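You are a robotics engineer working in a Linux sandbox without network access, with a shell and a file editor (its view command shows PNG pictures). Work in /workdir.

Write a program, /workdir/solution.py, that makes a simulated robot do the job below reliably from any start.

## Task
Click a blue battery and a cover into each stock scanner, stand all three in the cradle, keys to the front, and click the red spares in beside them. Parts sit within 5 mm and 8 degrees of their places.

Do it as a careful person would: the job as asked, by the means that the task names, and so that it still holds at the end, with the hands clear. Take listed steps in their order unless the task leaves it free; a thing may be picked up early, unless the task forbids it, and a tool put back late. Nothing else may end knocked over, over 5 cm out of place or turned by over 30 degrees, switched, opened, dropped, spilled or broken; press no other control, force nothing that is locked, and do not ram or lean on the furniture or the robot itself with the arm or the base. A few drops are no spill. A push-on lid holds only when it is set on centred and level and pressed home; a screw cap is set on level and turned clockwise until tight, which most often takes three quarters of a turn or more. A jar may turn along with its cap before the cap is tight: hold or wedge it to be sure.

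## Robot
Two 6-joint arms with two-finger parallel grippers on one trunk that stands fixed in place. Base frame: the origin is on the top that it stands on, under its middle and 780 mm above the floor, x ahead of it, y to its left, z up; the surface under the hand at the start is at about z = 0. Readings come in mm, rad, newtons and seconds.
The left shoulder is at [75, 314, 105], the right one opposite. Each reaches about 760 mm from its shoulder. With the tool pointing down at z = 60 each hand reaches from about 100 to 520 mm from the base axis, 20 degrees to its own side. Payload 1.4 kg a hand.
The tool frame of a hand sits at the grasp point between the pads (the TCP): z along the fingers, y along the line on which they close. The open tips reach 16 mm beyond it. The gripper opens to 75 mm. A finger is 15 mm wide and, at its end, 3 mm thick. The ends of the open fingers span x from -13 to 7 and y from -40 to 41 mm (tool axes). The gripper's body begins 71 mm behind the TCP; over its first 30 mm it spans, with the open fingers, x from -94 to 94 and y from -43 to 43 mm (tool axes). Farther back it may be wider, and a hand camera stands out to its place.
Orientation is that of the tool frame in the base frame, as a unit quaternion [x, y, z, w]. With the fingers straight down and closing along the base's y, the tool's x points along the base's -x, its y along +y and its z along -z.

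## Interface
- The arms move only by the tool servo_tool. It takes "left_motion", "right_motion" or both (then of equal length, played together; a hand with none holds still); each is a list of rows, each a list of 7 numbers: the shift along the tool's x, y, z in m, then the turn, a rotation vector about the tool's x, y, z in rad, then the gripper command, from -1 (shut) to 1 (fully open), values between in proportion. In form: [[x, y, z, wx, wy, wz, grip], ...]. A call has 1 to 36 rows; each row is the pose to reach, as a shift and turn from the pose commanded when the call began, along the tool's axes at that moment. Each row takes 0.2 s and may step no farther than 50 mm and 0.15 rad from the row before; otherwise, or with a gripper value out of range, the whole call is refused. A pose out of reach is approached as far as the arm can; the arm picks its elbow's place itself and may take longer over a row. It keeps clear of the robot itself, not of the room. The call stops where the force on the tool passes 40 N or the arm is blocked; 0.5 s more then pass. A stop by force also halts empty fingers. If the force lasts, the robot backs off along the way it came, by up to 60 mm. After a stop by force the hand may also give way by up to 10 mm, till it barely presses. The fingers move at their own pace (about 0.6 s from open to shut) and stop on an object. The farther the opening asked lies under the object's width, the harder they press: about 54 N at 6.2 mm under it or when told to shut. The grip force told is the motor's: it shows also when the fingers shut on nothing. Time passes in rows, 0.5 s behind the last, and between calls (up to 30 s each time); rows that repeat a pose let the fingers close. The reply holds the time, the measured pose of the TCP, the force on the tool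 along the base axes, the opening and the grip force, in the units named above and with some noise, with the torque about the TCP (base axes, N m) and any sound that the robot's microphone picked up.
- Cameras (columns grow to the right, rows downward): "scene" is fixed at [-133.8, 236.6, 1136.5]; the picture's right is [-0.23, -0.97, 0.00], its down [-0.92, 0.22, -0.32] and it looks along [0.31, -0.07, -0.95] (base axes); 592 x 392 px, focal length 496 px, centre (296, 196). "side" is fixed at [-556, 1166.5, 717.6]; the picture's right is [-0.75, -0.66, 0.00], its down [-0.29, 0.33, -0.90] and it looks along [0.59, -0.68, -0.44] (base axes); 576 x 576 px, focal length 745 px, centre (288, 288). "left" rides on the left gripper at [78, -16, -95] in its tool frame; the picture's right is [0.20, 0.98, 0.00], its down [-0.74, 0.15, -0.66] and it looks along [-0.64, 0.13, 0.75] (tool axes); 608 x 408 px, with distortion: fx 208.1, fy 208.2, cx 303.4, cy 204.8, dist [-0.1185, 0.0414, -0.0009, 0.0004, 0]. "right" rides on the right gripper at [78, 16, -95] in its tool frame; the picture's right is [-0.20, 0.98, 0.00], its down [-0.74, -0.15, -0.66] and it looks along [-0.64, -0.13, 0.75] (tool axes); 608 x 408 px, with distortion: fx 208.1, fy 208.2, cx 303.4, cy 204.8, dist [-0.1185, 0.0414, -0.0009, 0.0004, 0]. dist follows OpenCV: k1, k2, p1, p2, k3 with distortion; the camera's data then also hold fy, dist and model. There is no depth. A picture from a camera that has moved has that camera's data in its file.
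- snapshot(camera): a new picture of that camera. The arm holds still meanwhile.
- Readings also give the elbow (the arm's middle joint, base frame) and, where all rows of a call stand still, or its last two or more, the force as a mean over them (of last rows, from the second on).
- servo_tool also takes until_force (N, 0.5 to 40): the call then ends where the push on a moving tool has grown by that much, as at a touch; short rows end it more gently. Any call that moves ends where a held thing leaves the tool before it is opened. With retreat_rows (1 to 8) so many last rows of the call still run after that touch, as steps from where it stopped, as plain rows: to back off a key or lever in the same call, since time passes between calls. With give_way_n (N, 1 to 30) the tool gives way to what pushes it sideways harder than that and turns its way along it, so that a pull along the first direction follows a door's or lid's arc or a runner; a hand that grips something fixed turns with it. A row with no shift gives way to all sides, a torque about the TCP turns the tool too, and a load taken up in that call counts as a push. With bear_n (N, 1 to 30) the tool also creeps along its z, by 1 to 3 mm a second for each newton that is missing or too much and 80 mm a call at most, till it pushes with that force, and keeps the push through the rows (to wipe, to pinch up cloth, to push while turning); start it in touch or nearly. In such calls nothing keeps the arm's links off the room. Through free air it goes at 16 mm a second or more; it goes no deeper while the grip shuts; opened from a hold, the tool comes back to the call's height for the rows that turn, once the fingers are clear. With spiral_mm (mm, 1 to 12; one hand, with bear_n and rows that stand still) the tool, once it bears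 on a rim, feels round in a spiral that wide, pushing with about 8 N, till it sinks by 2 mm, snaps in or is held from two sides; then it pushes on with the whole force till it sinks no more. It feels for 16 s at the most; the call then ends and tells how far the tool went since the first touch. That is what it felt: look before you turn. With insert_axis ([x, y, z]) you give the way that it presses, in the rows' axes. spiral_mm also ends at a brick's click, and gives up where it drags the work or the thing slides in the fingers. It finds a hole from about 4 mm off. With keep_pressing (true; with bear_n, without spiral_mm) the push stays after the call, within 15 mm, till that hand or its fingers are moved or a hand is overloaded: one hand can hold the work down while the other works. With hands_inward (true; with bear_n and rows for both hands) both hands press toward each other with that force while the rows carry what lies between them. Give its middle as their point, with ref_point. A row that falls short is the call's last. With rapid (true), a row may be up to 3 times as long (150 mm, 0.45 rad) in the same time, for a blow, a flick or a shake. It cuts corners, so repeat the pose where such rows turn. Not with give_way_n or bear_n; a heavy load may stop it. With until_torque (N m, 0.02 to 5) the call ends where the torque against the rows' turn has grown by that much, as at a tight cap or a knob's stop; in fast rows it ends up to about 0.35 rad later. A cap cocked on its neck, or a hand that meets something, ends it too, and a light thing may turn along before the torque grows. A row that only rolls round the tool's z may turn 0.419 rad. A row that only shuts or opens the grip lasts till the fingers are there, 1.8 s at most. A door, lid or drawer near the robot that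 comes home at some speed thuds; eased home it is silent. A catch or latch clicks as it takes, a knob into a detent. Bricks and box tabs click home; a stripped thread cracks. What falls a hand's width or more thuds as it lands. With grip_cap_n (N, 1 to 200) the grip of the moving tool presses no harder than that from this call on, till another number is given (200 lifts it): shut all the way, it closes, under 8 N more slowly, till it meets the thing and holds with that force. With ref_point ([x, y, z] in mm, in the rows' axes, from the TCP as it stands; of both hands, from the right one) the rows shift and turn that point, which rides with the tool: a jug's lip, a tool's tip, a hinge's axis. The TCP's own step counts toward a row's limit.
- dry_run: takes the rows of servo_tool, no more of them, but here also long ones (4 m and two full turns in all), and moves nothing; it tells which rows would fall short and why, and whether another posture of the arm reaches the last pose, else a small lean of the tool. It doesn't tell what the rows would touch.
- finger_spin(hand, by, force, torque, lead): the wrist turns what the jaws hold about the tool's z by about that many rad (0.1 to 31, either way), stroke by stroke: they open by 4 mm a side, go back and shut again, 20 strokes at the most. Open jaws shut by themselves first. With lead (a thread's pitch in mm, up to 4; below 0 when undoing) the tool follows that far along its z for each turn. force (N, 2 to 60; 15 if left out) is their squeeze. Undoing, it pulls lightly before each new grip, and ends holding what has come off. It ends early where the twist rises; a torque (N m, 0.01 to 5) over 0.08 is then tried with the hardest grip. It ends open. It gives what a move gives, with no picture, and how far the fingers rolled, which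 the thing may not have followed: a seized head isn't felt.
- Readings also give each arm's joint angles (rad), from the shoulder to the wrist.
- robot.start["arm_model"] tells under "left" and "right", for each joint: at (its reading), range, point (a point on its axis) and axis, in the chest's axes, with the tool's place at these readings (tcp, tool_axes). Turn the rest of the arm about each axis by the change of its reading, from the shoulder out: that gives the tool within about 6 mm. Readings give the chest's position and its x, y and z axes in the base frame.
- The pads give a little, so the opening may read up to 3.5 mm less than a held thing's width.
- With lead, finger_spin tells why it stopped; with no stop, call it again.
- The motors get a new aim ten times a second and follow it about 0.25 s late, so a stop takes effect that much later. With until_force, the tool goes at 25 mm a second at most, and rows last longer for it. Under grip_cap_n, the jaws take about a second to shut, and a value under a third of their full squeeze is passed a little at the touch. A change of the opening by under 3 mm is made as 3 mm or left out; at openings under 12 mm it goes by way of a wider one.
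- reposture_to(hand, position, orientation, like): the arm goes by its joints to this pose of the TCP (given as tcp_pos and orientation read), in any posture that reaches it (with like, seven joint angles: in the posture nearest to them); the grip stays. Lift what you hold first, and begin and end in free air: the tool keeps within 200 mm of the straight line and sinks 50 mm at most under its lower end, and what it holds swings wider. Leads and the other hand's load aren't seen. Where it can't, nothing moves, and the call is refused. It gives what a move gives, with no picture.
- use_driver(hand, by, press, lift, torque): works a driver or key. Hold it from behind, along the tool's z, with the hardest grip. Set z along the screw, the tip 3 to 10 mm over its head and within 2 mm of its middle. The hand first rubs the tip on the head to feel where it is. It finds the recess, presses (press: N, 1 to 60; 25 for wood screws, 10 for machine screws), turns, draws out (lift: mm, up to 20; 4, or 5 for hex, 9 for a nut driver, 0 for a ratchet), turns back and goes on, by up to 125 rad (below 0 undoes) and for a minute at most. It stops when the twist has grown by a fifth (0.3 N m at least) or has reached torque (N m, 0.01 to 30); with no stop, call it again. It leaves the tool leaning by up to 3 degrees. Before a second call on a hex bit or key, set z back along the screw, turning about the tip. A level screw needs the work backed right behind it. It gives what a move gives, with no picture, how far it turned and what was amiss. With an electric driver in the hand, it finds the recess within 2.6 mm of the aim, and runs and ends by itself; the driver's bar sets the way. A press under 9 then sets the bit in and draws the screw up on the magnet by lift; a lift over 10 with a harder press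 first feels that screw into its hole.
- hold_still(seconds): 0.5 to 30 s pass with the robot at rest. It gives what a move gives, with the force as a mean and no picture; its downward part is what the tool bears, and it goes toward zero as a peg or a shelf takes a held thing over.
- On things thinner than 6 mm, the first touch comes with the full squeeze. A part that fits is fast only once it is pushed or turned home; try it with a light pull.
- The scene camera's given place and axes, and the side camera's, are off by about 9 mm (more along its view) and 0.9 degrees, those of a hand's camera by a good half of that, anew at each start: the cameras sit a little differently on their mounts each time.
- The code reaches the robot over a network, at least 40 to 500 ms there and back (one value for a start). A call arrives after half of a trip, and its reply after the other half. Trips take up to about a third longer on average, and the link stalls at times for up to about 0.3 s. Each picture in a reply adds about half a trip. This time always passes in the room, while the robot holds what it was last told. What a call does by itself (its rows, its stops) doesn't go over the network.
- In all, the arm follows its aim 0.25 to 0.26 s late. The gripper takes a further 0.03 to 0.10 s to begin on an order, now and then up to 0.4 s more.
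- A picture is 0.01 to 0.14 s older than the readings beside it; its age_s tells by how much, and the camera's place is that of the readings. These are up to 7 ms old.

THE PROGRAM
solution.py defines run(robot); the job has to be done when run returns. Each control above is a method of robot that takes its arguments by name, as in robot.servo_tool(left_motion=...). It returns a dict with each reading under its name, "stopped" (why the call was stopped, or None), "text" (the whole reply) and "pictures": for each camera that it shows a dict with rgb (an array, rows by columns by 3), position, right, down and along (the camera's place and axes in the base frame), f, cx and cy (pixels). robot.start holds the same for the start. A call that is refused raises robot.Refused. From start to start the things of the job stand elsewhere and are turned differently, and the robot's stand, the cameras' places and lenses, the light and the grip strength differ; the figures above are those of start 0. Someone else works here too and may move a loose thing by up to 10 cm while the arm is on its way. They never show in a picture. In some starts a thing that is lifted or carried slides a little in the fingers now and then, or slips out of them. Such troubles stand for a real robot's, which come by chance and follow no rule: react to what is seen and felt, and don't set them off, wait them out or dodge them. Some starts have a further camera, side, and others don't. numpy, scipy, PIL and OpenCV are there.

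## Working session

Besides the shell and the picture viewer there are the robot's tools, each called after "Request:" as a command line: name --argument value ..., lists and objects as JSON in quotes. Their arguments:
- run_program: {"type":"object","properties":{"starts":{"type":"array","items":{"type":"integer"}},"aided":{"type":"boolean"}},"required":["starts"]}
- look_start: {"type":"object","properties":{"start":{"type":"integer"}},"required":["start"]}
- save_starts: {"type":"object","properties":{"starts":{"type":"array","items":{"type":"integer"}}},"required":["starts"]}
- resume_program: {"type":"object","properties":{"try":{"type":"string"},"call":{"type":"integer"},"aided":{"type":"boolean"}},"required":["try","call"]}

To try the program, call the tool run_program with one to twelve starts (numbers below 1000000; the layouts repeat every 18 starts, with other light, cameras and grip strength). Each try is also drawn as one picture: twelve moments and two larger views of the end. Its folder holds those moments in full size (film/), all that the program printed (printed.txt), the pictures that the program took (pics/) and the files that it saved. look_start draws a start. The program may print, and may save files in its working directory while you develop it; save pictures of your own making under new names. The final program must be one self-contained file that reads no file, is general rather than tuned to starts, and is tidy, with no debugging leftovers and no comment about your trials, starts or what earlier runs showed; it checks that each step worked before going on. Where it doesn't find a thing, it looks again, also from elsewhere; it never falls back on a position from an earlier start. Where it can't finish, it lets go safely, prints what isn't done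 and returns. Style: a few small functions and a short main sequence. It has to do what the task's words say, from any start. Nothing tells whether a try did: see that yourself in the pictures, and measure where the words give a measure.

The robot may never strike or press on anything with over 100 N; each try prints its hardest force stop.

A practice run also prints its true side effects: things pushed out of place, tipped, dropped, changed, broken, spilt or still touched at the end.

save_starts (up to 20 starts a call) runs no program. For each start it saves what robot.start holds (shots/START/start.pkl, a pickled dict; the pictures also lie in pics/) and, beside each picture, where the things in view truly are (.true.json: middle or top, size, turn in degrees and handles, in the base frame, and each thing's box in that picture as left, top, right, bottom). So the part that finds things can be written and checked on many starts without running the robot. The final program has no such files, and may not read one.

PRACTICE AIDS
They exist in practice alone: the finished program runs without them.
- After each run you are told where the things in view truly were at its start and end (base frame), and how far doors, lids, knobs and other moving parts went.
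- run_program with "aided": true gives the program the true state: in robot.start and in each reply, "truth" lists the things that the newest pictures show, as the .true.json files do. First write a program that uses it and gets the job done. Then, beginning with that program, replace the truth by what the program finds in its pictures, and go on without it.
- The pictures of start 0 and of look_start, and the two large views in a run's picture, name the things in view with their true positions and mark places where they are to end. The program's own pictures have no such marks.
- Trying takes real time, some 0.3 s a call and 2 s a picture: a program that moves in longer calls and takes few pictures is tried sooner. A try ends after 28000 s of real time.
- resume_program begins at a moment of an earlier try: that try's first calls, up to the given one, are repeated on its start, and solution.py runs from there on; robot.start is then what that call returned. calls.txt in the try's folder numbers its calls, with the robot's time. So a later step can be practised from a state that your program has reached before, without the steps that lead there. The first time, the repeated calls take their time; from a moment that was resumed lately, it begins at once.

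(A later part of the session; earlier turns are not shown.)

```bash
cd /workdir/dev; ls; wc -l src/*.py
```

```text
ba0.py
cov.pkl
dv.py
e.py
e1.py
e2.py
e3.py
e4.py
e40.py
e41.py
e5.py
e6.py
e7.py
ed.py
errs.pkl
exp.py
g.sh
lib0.py
mk.py
mounts.pkl
old8.py
sol.py
src
src_c10
src_c2
src_c3
src_c4
src_c5
src_c6
src_c7
src_c8
src_c9
t1.py
t10.py
t11.py
t12.py
t13.py
t14.py
t15.py
t16.py
t17.py
t18.py
t19.py
t2.py
t20.py
t21.py
t22.py
t23.py
t24.py
t25.py
t26.py
t27.py
t28.py
t29.py
t3.py
t30.py
t31.py
t32.py
t33.py
t34.py
t35.py
t36.py
t37.py
t38.py
t39.py
t4.py
t40.py
t41.py
t42.py
t43.py
t44.py
t45.py
t46.py
t47.py
t48.py
t49.py
t5.py
t50.py
t51.py
t52.py
t53.py
t54.py
t55.py
t56.py
t57.py
t58.py
t59.py
t6.py
t60.py
t61.py
t62.py
t63.py
t64.py
t65.py
t66.py
t67.py
t68.py
t69.py
t7.py
t70.py
t71.py
t72.py
t73.py
t74.py
t75.py
t76.py
t77.py
t78.py
t79.py
t8.py
t80.py
t9.py
tr.py
vis0.py
  364 src/p1.py
  379 src/p2.py
  355 src/p3.py
  507 src/p4.py
  124 src/tail.py
  109 src/x1.py
   34 src/x2.py
   30 src/x3.py
 1902 total
```

```bash
cd /workdir/dev; cat src/p1.py
```

```text
"""Fits batteries and covers to the stock scanners, stands them in the cradle, adds the spares.

Lengths are in mm. A pose is a 4x4 matrix; a small motion is a shift and a rotation vector.
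A part's own frame has x along its length, z up and the origin in the middle of its underside.
"""
import collections
import contextlib
import functools
import itertools

import cv2
import numpy as np
from scipy.ndimage import gaussian_filter1d, maximum_filter, maximum_filter1d
from scipy.sparse.csgraph import dijkstra
from scipy.spatial.distance import pdist, squareform
from scipy.spatial.transform import Rotation

X, Y, Z = np.eye(3)
DEG = np.pi / 180
inv, norm = np.linalg.inv, np.linalg.norm
RANDOM = np.random.default_rng(0)


class Trouble(Exception):
    """A step did not work out; it may be tried again."""


class NoRoom(Trouble):
    """An arm has no free way to where it should go."""


# ---------------------------------------------------------------- geometry

def pose(shift=(0, 0, 0), turn=(0, 0, 0)):
    many = np.broadcast_shapes(np.shape(shift), np.shape(turn))[:-1]
    T = np.tile(np.eye(4), (*many, 1, 1))
    turns = Rotation.from_rotvec(np.reshape(turn, (-1, 3))).as_matrix()
    T[..., :3, :3], T[..., :3, 3] = turns.reshape(*np.shape(turn), 3), shift
    return T


def motion(T):
    return np.r_[T[:3, 3], Rotation.from_matrix(T[:3, :3]).as_rotvec()]


def moved(T, step):
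    return T @ pose(step[:3], step[3:])


def apply(T, points):
    return np.asarray(points, float) @ np.swapaxes(T[..., :3, :3], -1, -2) + T[..., None, :3, 3]


def cross_matrix(v):
    return np.cross(np.eye(3), v)


def adjoint(T):
    R = T[:3, :3]
    return np.block([[R, cross_matrix(T[:3, 3]) @ R], [np.zeros((3, 3)), R]])


def unit(v):
    return v / (norm(v, axis=-1, keepdims=True) + 1e-12)


def heading(v):
    return np.arctan2(v[1], v[0]) / DEG


def flat(place, yaw=0):
    return pose(place, Z * yaw * DEG)


def hand_pose(place, yaw=0, tilt=0):
    """Fingers down, then raised by tilt toward the heading yaw; the camera is behind them."""
    return flat(place, yaw) @ pose(turn=Y * (180 - tilt) * DEG)


def gap(a, b):
    """Distance in mm and angle in degrees between two poses."""
    step = motion(inv(a) @ b)
    return norm(step[:3]), norm(step[3:]) / DEG


def corners(low, high):
    return np.array(list(itertools.product(*zip(low, high))), float)


def box(T, low, high):
    """An obstacle: the pose of its middle and its half size."""
    return T @ pose(np.add(low, high) / 2), np.subtract(high, low) / 2


def distances(points, boxes):
    """For each box, the signed distance of each point from it."""
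    poses, halves = map(np.array, zip(*boxes))
    beyond = np.abs(apply(inv(poses), points.reshape(-1, 3))) - halves[:, None]
    each = norm(np.maximum(beyond, 0), axis=-1) + np.minimum(beyond.max(-1), 0)
    return each.reshape(len(boxes), *points.shape[:-1])


def distance(points, boxes):
    return distances(points, boxes).min(0)


def jumbled(items, amount):
    """The items, each about so many places out of its order."""
    items = list(items)
    return [items[k] for k in np.argsort(RANDOM.normal(range(len(items)), amount))]


def above(tool, height):
    """A hand's pose raised within the plane of its fingers' faces."""
    across = tool[:3, 1]
    return pose(height * unit(Z - across[2] * across)) @ tool


# ---------------------------------------------------------------- arms

class Arm:
    """One arm, with a running estimate of how far its joints are from their readings."""

    JOINTS = [0, 1, 3, 4, 5, 6]
    STEADY_ERROR = np.array([.6, .9, .9, 1.5, 1.8, 1.5]) * DEG
    POSTURE_ERROR = np.array([.3, .3, .3, .5, .6, .5]) * DEG
    PLAY = np.array([.2, .2, .2, .6, .9, .6]) * DEG

    def __init__(self, robot, side, reply):
        """reply is the robot's latest, and is shared by both arms."""
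        self.robot, self.side, self.reply = robot, side, reply
        model, chest = robot.start["arm_model"][side], np.array(robot.start["chest position"])
        self.zero, self.limits, pivots, axes = (
            np.array(model[key], float)[self.JOINTS] for key in ("at", "range", "point", "axis"))
        self.pivots, self.axes = pivots + chest, unit(axes)
        self.base = pose((*self.pivots[0, :2], 0))
        self.twists = np.zeros((6, 4, 4))
        self.twists[:, :3, :3] = [cross_matrix(axis) for axis in self.axes]
        self.twists[:, :3, 3] = np.cross(self.pivots, self.axes)
        self.home = pose(model["tcp"] + chest,
                         Rotation.from_matrix(np.transpose(model["tool_axes"])).as_rotvec())
        camera = robot.start["pictures"][side]
        axes = np.transpose([camera[key] for key in ("right", "down", "along")])
        self.mount = inv(self.reading) @ pose(camera["position"],
                                              Rotation.from_matrix(axes).as_rotvec())
        self.errors, self.checked_at = np.zeros((2, 6)), self.value("joint angles")
        self.opening, self.load, self.clicked, self.knocks = 75., None, False, 0

    def value(self, name):
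        return np.array(self.reply[f"{self.side}_{name}"], float)

    @property
    def reading(self):
        return pose(self.value("tcp_pos"), Rotation.from_quat(self.value("orientation")).as_rotvec())

    @property
    def nearness(self):
        """How much of the error found in the last checked posture holds in the present one."""
        return np.exp(-norm(self.value("joint angles") - self.checked_at))

    @property
    def offsets(self):
        return self.errors[0] + self.errors[1] * self.nearness

    @property
    def joints(self):
        return self.value("joint angles")[self.JOINTS] + self.offsets

    @property
    def tool(self):
        return inv(self.to_reading(self.joints)) @ self.reading

    def to_reading(self, joints):
        return self.forward(joints - self.offsets) @ inv(self.forward(joints))

    def bearing(self, place):
        return heading(np.subtract(place[:2], self.pivots[0, :2]))

    def around(self, bearing, radius, height):
        return apply(self.base @ flat(0 * Z, bearing), [(radius, 0, height)])[0]

    def links(self, joints):
        angles = np.moveaxis(joints - self.zero, -1, 0)[..., None, None]
        turns = [np.eye(4) + np.sin(a) * K + (1 - np.cos(a)) * (K @ K)
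                 for a, K in zip(angles, self.twists)]
        return list(itertools.accumulate(turns, np.matmul))

    def forward(self, joints):
        return self.links(joints)[-1] @ self.home

    def jacobian(self, joints):
        return np.transpose([adjoint(link) @ np.r_[K[:3, 3], axis]
                             for link, K, axis in zip(self.links(joints), self.twists, self.axes)])

    def solve(self, target, joints=None, reserve=.03):
        """The joint angles that come nearest to a pose, and by how many mm they miss it."""
        if joints is None:
            joints = np.array([self.bearing(target[:3, 3]) * DEG * self.axes[0, 2],
                               .3, 1.5, 1.2, 1.57, 0])
        weights = np.array([1, 1, 1, 200, 200, 200])
        low, high = (self.limits + (reserve, -reserve)).T + self.offsets
        for _ in range(30):
            T = self.forward(joints)
            miss = weights * motion(inv(T) @ target)
            if norm(miss) < .01:
                break
            A = weights[:, None] * (adjoint(inv(T)) @ self.jacobian(joints))
            step = np.linalg.solve(A.T @ A + 100 * np.eye(6), A.T @ miss)
            A = A * np.where(step > 0, joints < high, joints > low)
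            step = np.linalg.solve(A.T @ A + 100 * np.eye(6), A.T @ miss)
            joints = np.clip(joints + step / max(1, 2 * np.abs(step).max()), low, high)
            if norm(step) < 1e-4 * norm(miss):
                break
        return joints, norm(miss)

    def balls(self, opening):
        """Middles and radii of balls that fill the hand, in the tool's frame."""
        half = opening / 2
        return np.array([(x, side * y, z, radius) for side in (-1, 1) for x, y, z, radius in (
            (3, half, 12, 4), (-9, half, 12, 4), (1, half + 1, -3, 5), (-18, half + 1, -3, 5),
            (0, half + 1, -17, 8), (-25, half + 1, -17, 8), (-5, half + 7, -40, 12),
            (-38, half + 7, -45, 12), (-5, half + 15, -62, 13), (-40, half + 15, -62, 13),
            (-79, half + 16, -66, 13), (-80, 30, -86, 16), (-45, 30, -86, 16), (-10, 30, -86, 16),
            (85, 16, -100, 16), (-44, 0, -150 + 25 * side, 38))])

    def room(self, target, boxes, opening, slack):
        """The bare arm's clearance at a pose; far below zero unless that is well within reach."""
        hand = self.balls(opening)
        if min(distance(apply(target, hand[:, :3]), boxes) - hand[:, 3]) < -9:
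            return -99
        joints, miss = self.solve(target, reserve=.09)
        return min(self.clearances(joints, boxes, hand)) if miss < slack else -99

    def clearances(self, joints, boxes, hand):
        """The room that the arm, with the balls of hand, leaves to each box and to itself."""
        links, (_, shoulder, elbow, wrist, nod, _) = self.links(joints), self.pivots
        motor = nod + .7 * self.axes[4] * (self.axes[4] @ (nod - wrist))
        points = np.concatenate([apply(links[5] @ self.home, hand[:, :3]), apply(links[3], [motor]),
                                 apply(links[2], np.linspace(elbow, wrist, 5))], axis=-2)
        from_boxes = distances(points, boxes) - np.r_[hand[:, 3], 46, 40, 30, 30, 30, 45]
        from_base = norm(points[..., :-6, :2] - self.pivots[0, :2], axis=-1)[..., hand[:, 3] < 5]
        from_upper_arm = norm(apply(links[1], np.linspace(shoulder, elbow, 12))
                              - apply(links[5] @ self.home, [self.mount[:3, 3] + (7, 0, -5)]), axis=-1)
        return np.stack([room.min(-1) for room in (*from_boxes, from_base - 70, from_upper_arm - 70)], -1)

    def route(self, goal, boxes, retries):
        """A short, low chain of postures that keeps margins, or as much as its ends allow."""
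        start, hand = self.joints, self.balls(self.value("width"))
        if self.load:
            hand = np.r_[hand, np.pad(apply(self.load.in_hand, self.load.kind.hull), ((0, 0), (0, 1)))]
        tall = [middle[2, 3] > 60 for middle, _ in boxes] + [False] * 2
        margins = np.where(tall, 45, 22) + 15 * self.knocks
        nodes, weights = [start, goal], np.array([1, 1, 1, .5, .5, .2])
        ends = [(self.forward(q)[:3, 3], self.clearances(q, boxes, hand)) for q in nodes]
        if min(ends[1][1]) < -4:
            raise NoRoom(f"the {self.side} arm has no room where it should go")

        def roomy(postures):
            places = self.forward(postures)[..., None, :3, 3]
            allowed = [room - 2 + norm(places - end, axis=-1) / 8 for end, room in ends]
            least = np.minimum(margins, np.min(allowed, 0))
            return np.all(self.clearances(postures, boxes, hand) >= least)

        @functools.cache
        def free(a, b):
            count = int(norm((nodes[a] - nodes[b]) * weights) * 30) + 3
            return not (retries and b == 1) and roomy(np.linspace(nodes[a], nodes[b], count))

        def shortest():
            lengths = squareform(pdist(nodes * weights) + .1)
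            while (before := dijkstra(lengths, indices=1, return_predecessors=True)[1])[0] >= 0:
                chain = [0]
                while chain[-1] != 1:
                    chain.append(before[chain[-1]])
                blocked = [leg for leg in zip(chain, chain[1:]) if not free(*sorted(leg))]
                if not blocked:
                    return [nodes[k] for k in chain]
                lengths[blocked[0]] = lengths[blocked[0][::-1]] = 0

        if free(0, 1):
            return nodes
        for up, spread in ((20, 0), (45, 0), (90, 0), (140, 10), (90, 20), (140, 40), (90, 40),
                           (90, 60), (140, 90), (90, 120)):
            for share, back in itertools.product(np.linspace(0, 1, 7), (0, 40, 90, 160)):
                between = start + share * (goal - start)
                T = self.forward(between) @ flat(0 * Z, RANDOM.normal(0, spread / 2))
                T[:3, 3] += (up * Z - back * unit((T[:3, 3] - self.pivots[0]) * (1, 1, 0))
                             + RANDOM.normal(0, spread, 3) * (1, 1, .4))
                via, _ = self.solve(T, between, .12 + .09 * retries)
                if roomy(via):
                    nodes.append(via)
            if chain := shortest():
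                return chain
        raise NoRoom(f"the {self.side} arm has no free way")

    def send(self, steps, **options):
        """Play steps (poses seen from the tool as it stands) and return why they were stopped."""
        grip = self.opening / 37.5 - 1
        rows = [[*map(float, motion(step) * (1e-3, 1e-3, 1e-3, 1, 1, 1)), grip] for step in steps]
        reply = self.robot.servo_tool(**{f"{self.side}_motion": rows}, **options)
        self.reply.update(reply)
        self.clicked |= "snap" in str(reply.get("heard"))
        return reply["stopped"]

    def paced(self, chain):
        """The postures, one for each row, that lead along a chain and ease in and out."""
        path = np.vstack([np.linspace(a, b, 60) for a, b in zip(chain, chain[1:])])
        poses = self.forward(path)
        rows = np.cumsum([0] + [max(np.divide(gap(a, b), (28, 5.5)))
                                for a, b in zip(poses, poses[1:])])
        eased = (1 - np.cos(np.linspace(0, np.pi, int(rows[-1] * np.pi / 2) + 3)[1:])) / 2
        return np.transpose([np.interp(eased * rows[-1], rows, angle) for angle in path.T])

    def follow(self, path):
        """Go through postures; false if the arm falls short. After a knock it backs off."""
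        origin = self.reading
        for first in range(0, len(path), 35):
            readings = self.forward(path[first:first + 35] - self.offsets)
            if stopped := self.send([inv(origin) @ T for T in (*readings, readings[-1])]):
                self.knocks += 1
                self.line(self.forward(path[max(0, norm(path - self.joints, axis=1).argmin() - 4)]))
                raise Trouble(f"the {self.side} arm was stopped: {stopped}")
            origin = readings[-1]
            if max(np.divide(gap(self.reading, origin), (35, 15))) > 1:
                say('SHORT', self.side, gap(self.reading, origin))  # dev
                return False
        return True

    def travel(self, target, boxes):
        """Go to a pose through free air, or as near to it as the arm can."""
        goal = self.solve(target)[0]
        if not any(self.follow(self.paced(self.route(goal, boxes, k))) for k in range(3)):
            raise NoRoom(f"the {self.side} arm does not get where it should go")

    def line(self, target, stride=15, **options):
        """Go straight to a pose; returns why the move was stopped, if it was."""
        goal = self.to_reading(self.solve(target, self.joints)[0]) @ target
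        step = motion(inv(self.reading) @ goal)
        count = min(35, int(max(norm(step[:3]) / stride, norm(step[3:]) / .08)) + 1)
        return self.send([moved(np.eye(4), step * min(1, k / count))
                          for k in range(1, count + 2)], **options)

    def settle(self, target, within=1.):
        """Go straight to a pose and take out what friction and sag leave over."""
        for _ in range(5):
            stopped = self.line(target)
            if stopped:
                raise Trouble(f"the {self.side} arm was stopped: {stopped}")
            off, turned = gap(self.tool, target)
            if off < within and turned < .8 * within:
                break

    def shift(self, by, **options):
        return self.line(pose(by) @ self.tool, **options)

    def bear(self, force, rows, **options):
        """Press straight down."""
        down = [float(share) for share in -self.tool[2, :3]]
        return self.send([np.eye(4)] * rows, bear_n=force, insert_axis=down, **options)

    def grip(self, opening):
        self.opening = float(opening)
        self.send([np.eye(4)])
        return float(self.value("width"))
```

```bash
cd /workdir/dev; cat src/p3.py
```

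```text
# ---------------------------------------------------------------- the map

# The mast and the plates that the arms stand on, in the base frame.
FIXTURES = [((-80, -55, 0), (30, 55, 900)), ((20, 200, 0), (95, 400, 10)),
            ((20, -400, 0), (95, -200, 10))]
# The instruction card, which leans back behind the cradle, in the cradle's frame.
CARD = (pose((90, 0, -2), Y * 30 * DEG), (-5, -220, 0), (165, 220, 310))
# Room left for other things round the work, in the cradle's frame: behind, left and right.
MARGINS = [((302, -900, -8), (600, 900, 47)), ((338, -900, -8), (600, 900, 260)),
           ((302, -180, -8), (600, 900, 260)), ((100, 422, -8), (600, 900, 92)),
           ((318, -900, -8), (600, -572, 210)), ((-40, -900, -8), (50, -575, 72))]


def floor(height):
    return box(np.eye(4), (-500, -1200, -200), (1200, 1200, height))


class Part:
    """share tells how well the part was seen; it is zero once the part is built in."""

    def __init__(self, kind, T):
        self.kind, self.pose, self.share, self.in_hand = kind, T, 0, None
        self.lost = self.astray = self.laid_out = False
        self.vain_searches = 0


class Hand(Arm):
    """An arm with its camera."""

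    def __init__(self, robot, side, reply):
        super().__init__(robot, side, reply)
        self.given_mount, self.finger_pictures = self.mount, []
        self.as_gripped, self.parked = None, True

    @property
    def camera(self):
        return self.tool @ self.mount

    @property
    def span(self):
        axis = np.abs(self.as_gripped[1, :3]).argmax()
        return next(2 * half[axis] for _, half in self.load.kind.solids if half[axis] < 37)

    @property
    def holding(self):
        return -9 < self.value("width") - self.span < 4

    def check_grip(self):
        if self.load and not self.holding:
            raise Trouble(f"the {self.load.kind.name} is not in the fingers")

    def send(self, steps, **options):
        stopped = super().send(steps, **options)
        self.check_grip()
        return stopped

    def hold(self, part, in_hand):
        self.load, self.as_gripped, part.in_hand = part, in_hand, in_hand
        self.check_grip()

    def calibrate(self, picture):
        """Find where the camera really sits from the open fingers, seen on many backgrounds."""
        self.finger_pictures.append(picture["rgb"])
        view = View({**picture, "rgb": np.mean(self.finger_pictures, 0)})
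        edges, given, spread = finger_edges(75), inv(self.given_mount), np.repeat((6, .3 * DEG), 3)
        starts = [inv(self.mount)] + [view.snap(edges, given, spread, 30) for _ in range(4)]
        sight = max((view.refine(edges, view.snap(edges, T, spread / 3, 8), given, spread)
                     for T in starts), key=lambda sight: sight.support)
        say('calibrate', self.side, '%.2f %d' % (sight.share, sight.support), six(given @ inv(sight.pose)))  # dev
        if sight.support > 30:
            self.mount = inv(sight.pose)

    def view(self):
        """A new picture, without the fingers and the load; checks how the load sits."""
        picture = self.robot.snapshot(camera=self.side)["pictures"][self.side]
        width = self.value("width")
        if width > 74.5 and len(self.finger_pictures) < 8:
            self.calibrate(picture)
        view = View(picture)
        for solid in gripper_solids(width):
            view.hide(apply(inv(self.mount), solid))
        if self.load:
            self.check_load(view)
            view.hide(apply(inv(self.mount) @ self.load.in_hand, self.load.kind.hull))
        return view

    def check_load(self, view):
        """A load may sink a little in the fingers; any other slide has to show clearly."""
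        part, expected = self.load, inv(self.mount) @ self.as_gripped
        across, down = np.abs([self.as_gripped[1, :3], (self.tool @ self.as_gripped)[2, :3]])
        sunk = view.find(part.kind, expected, np.r_[.3 + .7 * across + 2 * down, 1 - across / 2])
        lowered = [inv(self.camera) @ pose(-depth * Z) @ self.tool @ part.in_hand
                   for depth in ((0,) if sunk.share > .75 else (0, 14, 28))]
        slid = max((view.find(part.kind, T, np.r_[7 - 5 * across, 2 + 8 * across]) for T in lowered),
                   key=lambda sight: sight.support)
        say('inhand', part.kind.name, '%.2f %d' % (sunk.share, sunk.support), six(inv(expected) @ sunk.pose), '%.2f %d' % (slid.share, slid.support), six(inv(expected) @ slid.pose))  # dev
        if slid.share > max(.55, sunk.share + .1) and slid.support > sunk.support + 13:
            part.in_hand = self.mount @ slid.pose
        elif sunk.share > .45:
            part.in_hand = self.mount @ sunk.pose


class Bench:
    """The hands and the parts. A Kalman filter keeps joint errors and part poses in agreement."""

    def __init__(self, robot):
        reply = dict(robot.start)
        self.hands = self.left, self.right = [Hand(robot, side, reply) for side in ("left", "right")]
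        self.parts, self.in_cradle, self.frame, self.failures = [], [], None, 0
        self.walls = [box(np.eye(4), *fixture) for fixture in FIXTURES]
        self.doubt = np.diag(np.tile(np.r_[Arm.STEADY_ERROR, Arm.POSTURE_ERROR], 2) ** 2)

    def all(self, *kinds):
        return [part for part in self.parts if part.kind in kinds and part.share]

    @property
    def cradle(self):
        return best_of(self.all(CRADLE))

    @property
    def lying(self):
        return ([part for part in self.parts
                 if part.share and part.in_hand is None and not part.vain_searches]
                + [Part(kind, self.cradle.pose @ seat) for kind, seat in self.in_cradle])

    def other(self, hand):
        return self.left if hand is self.right else self.right

    def slots(self, part):
        return 24 + 6 * self.parts.index(part) + np.arange(6)

    def add(self, kind, T):
        self.parts.append(Part(kind, T))
        self.doubt = np.pad(self.doubt, (0, 6))
        self.place(self.parts[-1], T)
        return self.parts[-1]

    def place(self, part, T, astray=False):
        """Start afresh on a part that is at about T: flat on the bench, unless it is astray."""
        part.pose = T if astray else flat((*part.kind.middle(T)[:2], 6), heading(T[:3, 0]))
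        part.in_hand, part.astray, slots = None, astray, self.slots(part)
        spread = (30, 30, 30, .3, .3, .3) if astray else (60, 60, 5, 0, 0, .35)
        self.doubt[slots], self.doubt[:, slots] = 0, 0
        self.doubt[slots, slots] = np.square(spread)

    def observe(self, hand, part, sight):
        """Take in a sight of a part, unless it disagrees with what is known."""
        arm, slots = 12 * self.hands.index(hand) + np.arange(12), self.slots(part)
        T = hand.camera @ sight.pose
        noise = sight.covariance + np.diag([0, 0, 0, 1, 1, 0]) * (DEG / 4) ** 2
        if (inv(part.pose) @ T)[0, 0] < 0 and len(part.kind.alike(T)) > 1:
            T, noise = T @ flat(0 * Z, 180), noise * np.outer([-1, -1, 1] * 2, [-1, -1, 1] * 2)
        miss, H = motion(inv(part.pose) @ T), np.zeros((6, len(self.doubt)))
        H[:, arm] = -np.tile(adjoint(inv(T)) @ hand.jacobian(hand.joints), 2)
        H[:, slots] = np.eye(6)
        kept, fresh = np.ones(len(self.doubt)), np.zeros(len(self.doubt))
        kept[arm[6:]] = hand.nearness
        fresh[slots] = np.square([.7, .7, .5, .005, .005, .005]) * (self.doubt[slots, slots] > 0)
        for play in (0, 1, 2) if sight.share > .55 else (0,):
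            fresh[arm[6:]] = (Arm.POSTURE_ERROR ** 2 * (1.02 - hand.nearness ** 2)
                              + (play * Arm.PLAY) ** 2)
            doubt = self.doubt * np.outer(kept, kept) + np.diag(fresh)
            weight = inv(H @ doubt @ H.T + noise * (1 + play))
            if miss @ weight @ miss < 25:
                break
        else:
            say('  obs REJECTED', part.kind.name, xyzw(part.pose), 'miss', six(inv(part.pose) @ T), 'chi %.0f' % (miss @ weight @ miss))  # dev
            return False
        say('  obs', part.kind.name, xyzw(part.pose), 'miss', six(inv(part.pose) @ T), 'chi %.0f' % (miss @ weight @ miss), play, 'dq', hand.offsets / DEG)  # dev
        gain = doubt @ H.T @ weight
        self.doubt, change = doubt - gain @ H @ doubt, gain @ miss
        hand.errors[1] *= hand.nearness
        hand.checked_at = hand.value("joint angles")
        for one, step in zip(self.hands, change[:24].reshape(2, 2, 6)):
            one.errors += step
        for one, step in zip(self.parts, change[24:].reshape(-1, 6)):
            one.pose = moved(one.pose, step)
        return True

    def update(self, hand, part, sight):
        """Take in a sight of a part that may have been moved; false if it can't lie like that."""
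        if self.observe(hand, part, sight):
            return True
        self.place(part, hand.camera @ sight.pose, part.astray)
        return self.observe(hand, part, sight)

    def view(self, hand):
        view = hand.view()
        for kind, seat in self.in_cradle:
            if kind is CLOSED:
                view.hide(apply(inv(hand.camera) @ self.cradle.pose @ seat, kind.hull))
        return view

    def spot(self, hand, view, kind, middle, radius):
        """Sights of a kind lying flat round middle, the best first."""
        guesses = inv(hand.camera) @ kind.flat_guesses(middle, radius)
        guesses = list(view.candidates(kind, guesses, (6, 6, 0, 0, 0, 6), 2 if kind is CRADLE else 6))
        guesses += [T @ flat(0 * Z, 180) for T in guesses[:4] if kind.is_scanner]
        sights, found = [view.find(kind, T, (5, 5, 5, 2, 2, 4)) for T in guesses], []
        for sight in sorted(sights, key=lambda sight: -sight.share):
            place = kind.middle(hand.camera @ sight.pose)
            if (sight.share > .68 and -8 < place[2] < 100 and norm((place - middle)[:2]) < 1.5 * radius
                    and all(distance(kind.middle(sight.pose), kind.boxes(one.pose)) > 8
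                            for one in found)):
                found.append(sight)
        return found

    def spot_fallen(self, hand, view, part, middle):
        """Sights of a part that may lie in any way round middle, the best first."""
        def ranked(sights):  # a marked face has more edges that can fail to show
            return sorted(sights, key=lambda one: -one.support - 10 * (inv(one.pose)[2, 3] > 0))

        kind, spread = part.kind, (3, 3, 3, 4, 4, 4)
        guesses = inv(hand.camera) @ kind.fallen_guesses(middle, 130, part.pose)
        if kind is COVER:  # by their edges alone, gaps and shadows pass for covers
            guesses = guesses[np.argsort(-view.blackness(guesses))[:8000]]
        sights = [view.find(kind, T, spread)
                  for T in view.candidates(kind, guesses, (5, 5, 5, 7, 7, 7), 14)]
        sights.append(view.find(kind, inv(hand.camera) @ part.pose, (8, 8, 8, 3, 3, 4)))
        flips = [pose(kind.size * Z, X * np.pi)] + [flat(0 * Z, 180)] * kind.is_scanner
        sights += [view.find(kind, sight.pose @ flip, spread)
                   for sight in ranked(sights)[:5] for flip in flips]
        for sight in sights: say('   fallen? %.2f %d' % (sight.share, sight.support), kind.middle(hand.camera @ sight.pose), (hand.camera @ sight.pose)[2, :3] * 100) if sight.support > 20 else 0  # dev
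        return ranked(sight for sight in sights if sight.share > .55 and sight.support > 25
                      and (kind is not COVER or view.blackness(sight.pose[None]) > .7))

    def credible(self, hand, part, sight, last):
        """Whether a sight is near where a part was last, in the clear, and not of another one."""
        kind, eye = part.kind, hand.camera[:3, 3]
        middle = kind.middle(hand.camera @ sight.pose)
        ray, beyond = np.linspace(eye, middle, 80), np.linspace(middle, 1.3 * middle - .3 * eye, 20)
        for other in self.lying:
            if other is not part and not other.lost and kind is not CRADLE:
                body, *hump = other.kind.boxes(other.pose)
                like = hump if other.kind.carries is kind else [body] * (other.kind is kind and not hump)
                if (distance(ray, [body]).min() < -3 or distance(middle, [body]) < 2
                        or like and distance(beyond, like).min() < 3):
                    return False
        return (-8 < middle[2] < 120 and norm((middle - kind.middle(last))[:2]) < 320
                and distance(ray, self.walls).min() > -3)

    def note(self, hand, view, kind, middle, radius):
        """Enter all parts of a kind that a view shows lying flat round middle."""
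        for sight in self.spot(hand, view, kind, middle, radius):
            T = hand.camera @ sight.pose
            if distance(kind.middle(T), self.walls) < 0:
                continue
            known = [part for part in self.lying if not part.lost
                     and distance(kind.middle(T), part.kind.boxes(part.pose)) < 8]
            known += [part for part in self.all(kind) if part.lost or kind is CRADLE]
            part = known[0] if known else self.add(kind, T)
            say(' note', kind.name, '%.2f' % sight.share, xyzw(T))  # dev
            take_in = self.update if sight.share > part.share or part.lost else self.observe
            if part.kind is kind and part in self.parts and take_in(hand, part, sight):
                part.share, part.lost, part.vain_searches = max(part.share, sight.share), False, 0

    def track(self, hand, part):
        """A further look at a part that has just been located; false if it doesn't show."""
        sight = self.view(hand).find(part.kind, inv(hand.camera) @ part.pose, (2, 2, 2, 1, 1, 1))
        say('track', part.kind.name, '%.2f' % sight.share)  # dev
        return sight.share > .45 and self.observe(hand, part, sight)

    def locate(self, hand, part):
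        """Look at a part; it may have been moved."""
        view = self.view(hand)
        sight = view.find(part.kind, inv(hand.camera) @ part.pose, (6, 6, 5, 1.5, 1.5, 4))
        say('locate', part.kind.name, '%.2f %d' % (sight.share, sight.support))  # dev
        if sight.share > .45 and self.observe(hand, part, sight):
            return
        clear = sight.share > .68 or sight.share > .45 and sight.support > 25
        for sight in [sight] if clear else self.spot(hand, view, part.kind, part.pose[:3, 3], 130):
            if self.credible(hand, part, sight, part.pose) and self.update(hand, part, sight):
                return
        part.lost = True
        raise Trouble(f"the {part.kind.name} is not where it was")

    def fence(self):
        """From now on keep off the card and off the margins of the work."""
        self.frame = self.cradle.pose
        self.walls[len(FIXTURES):] = [box(self.frame, *margin) for margin in MARGINS]
        self.walls.append(box(self.frame @ CARD[0], *CARD[1:]))

    def obstacles(self, *but):
        return sum((part.kind.boxes(part.pose) for part in self.lying if part not in but), self.walls)

    def go(self, hand, target, alone=True):
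        """Take a hand to a pose, after the other one has made way."""
        if alone and not self.other(hand).parked:
            self.park(self.other(hand))
        hand.parked = False
        hand.travel(target, [floor(0)] + self.obstacles())

    def park(self, hand):
        bearing = 65 if hand is self.left else 0
        self.go(hand, hand_pose(hand.around(bearing, 230, 150), bearing, 10), alone=False)
        hand.parked = True

    def look_out(self, hand, bearing, radius, tilt, kinds):
        """Look for parts from a place round the arm's base, if there is a way to it."""
        target = hand_pose(hand.around(bearing, radius, 150), bearing, tilt)
        with contextlib.suppress(NoRoom):
            self.go(hand, target)
            view, ahead = self.view(hand), target[:3, 2] / -target[2, 2]
            for kind in kinds:
                self.note(hand, view, kind, target[:3, 3] + 160 * ahead, 190)

    def survey(self, hand, wanted, lookouts):
        """Look from one place after another until the wanted numbers of parts are known."""
        for lookout in lookouts:
            if any(sum(not part.lost for part in self.all(kind)) < count
                   for kind, count in wanted.items()):
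                self.look_out(hand, *lookout, wanted)

    def look_at(self, place, height, variety):
        """The nearer hand takes a picture of a place; variety is how oddly it may stand."""
        for _ in range(20):
            hand = min(self.hands, key=lambda hand: (
                norm(place - hand.base[:3, 3]) + 100 * bool(hand.load) + RANDOM.normal(0, variety)))
            side = flat(place * (1, 1, 0), hand.bearing(place) + RANDOM.normal(0, 25 + variety / 3))
            back, up, tilt = RANDOM.uniform((20, -20, 5), (80, 25, 20))
            target = side @ hand_pose((-back, 0, height + up), 0, tilt)
            if min(hand.clearances(hand.solve(target)[0], self.obstacles(), hand.balls(75))) > 30:
                with contextlib.suppress(NoRoom):
                    self.go(hand, target)
                    if not hand.load and hand.opening < 75:
                        hand.grip(75)
                    return hand, self.view(hand)
            variety += 5
        raise NoRoom("no hand can get a look at the place")

    def search(self, part):
        """Look for a lost part from ever new places, till two looks agree on how it lies."""
        kind, last, sight = part.kind, part.pose, None
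        for look in range(12):
            variety = 10 * look + 30 * part.vain_searches
            aim = kind.middle(part.pose) + RANDOM.normal(0, 0 if sight else variety * .6, 3) * (1, 1, 0)
            hand, view = self.look_at(aim, 110 + kind.size[0] / 2, variety)
            say('search', kind.name, look, hand.side, aim)  # dev
            sights = (self.spot(hand, view, kind, aim, 130) if kind is CRADLE
                      else self.spot_fallen(hand, view, part, aim))
            before, sight = sight, next((one for one in sights if self.credible(hand, part, one, last)), None)
            if sight: say('  best %.2f %d' % (sight.share, sight.support), kind.middle(hand.camera @ sight.pose), (hand.camera @ sight.pose)[2, :3] * 100)  # dev
            if (before and sight and norm(kind.middle(hand.camera @ sight.pose) - aim) < 20
                    and self.observe(hand, part, sight)):
                part.lost, part.vain_searches = False, 0
                say('FOUND', kind.name, kind.middle(part.pose), part.pose[2, :3] * 100, true_of(kind, part.pose))  # dev
                return
            self.place(part, hand.camera @ sight.pose if sight else last, astray=kind is not CRADLE)
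            if sight:
                self.observe(hand, part, sight)
        self.place(part, last, astray=kind is not CRADLE)
        part.vain_searches += 1
        raise Trouble(f"the {kind.name} cannot be found")
```

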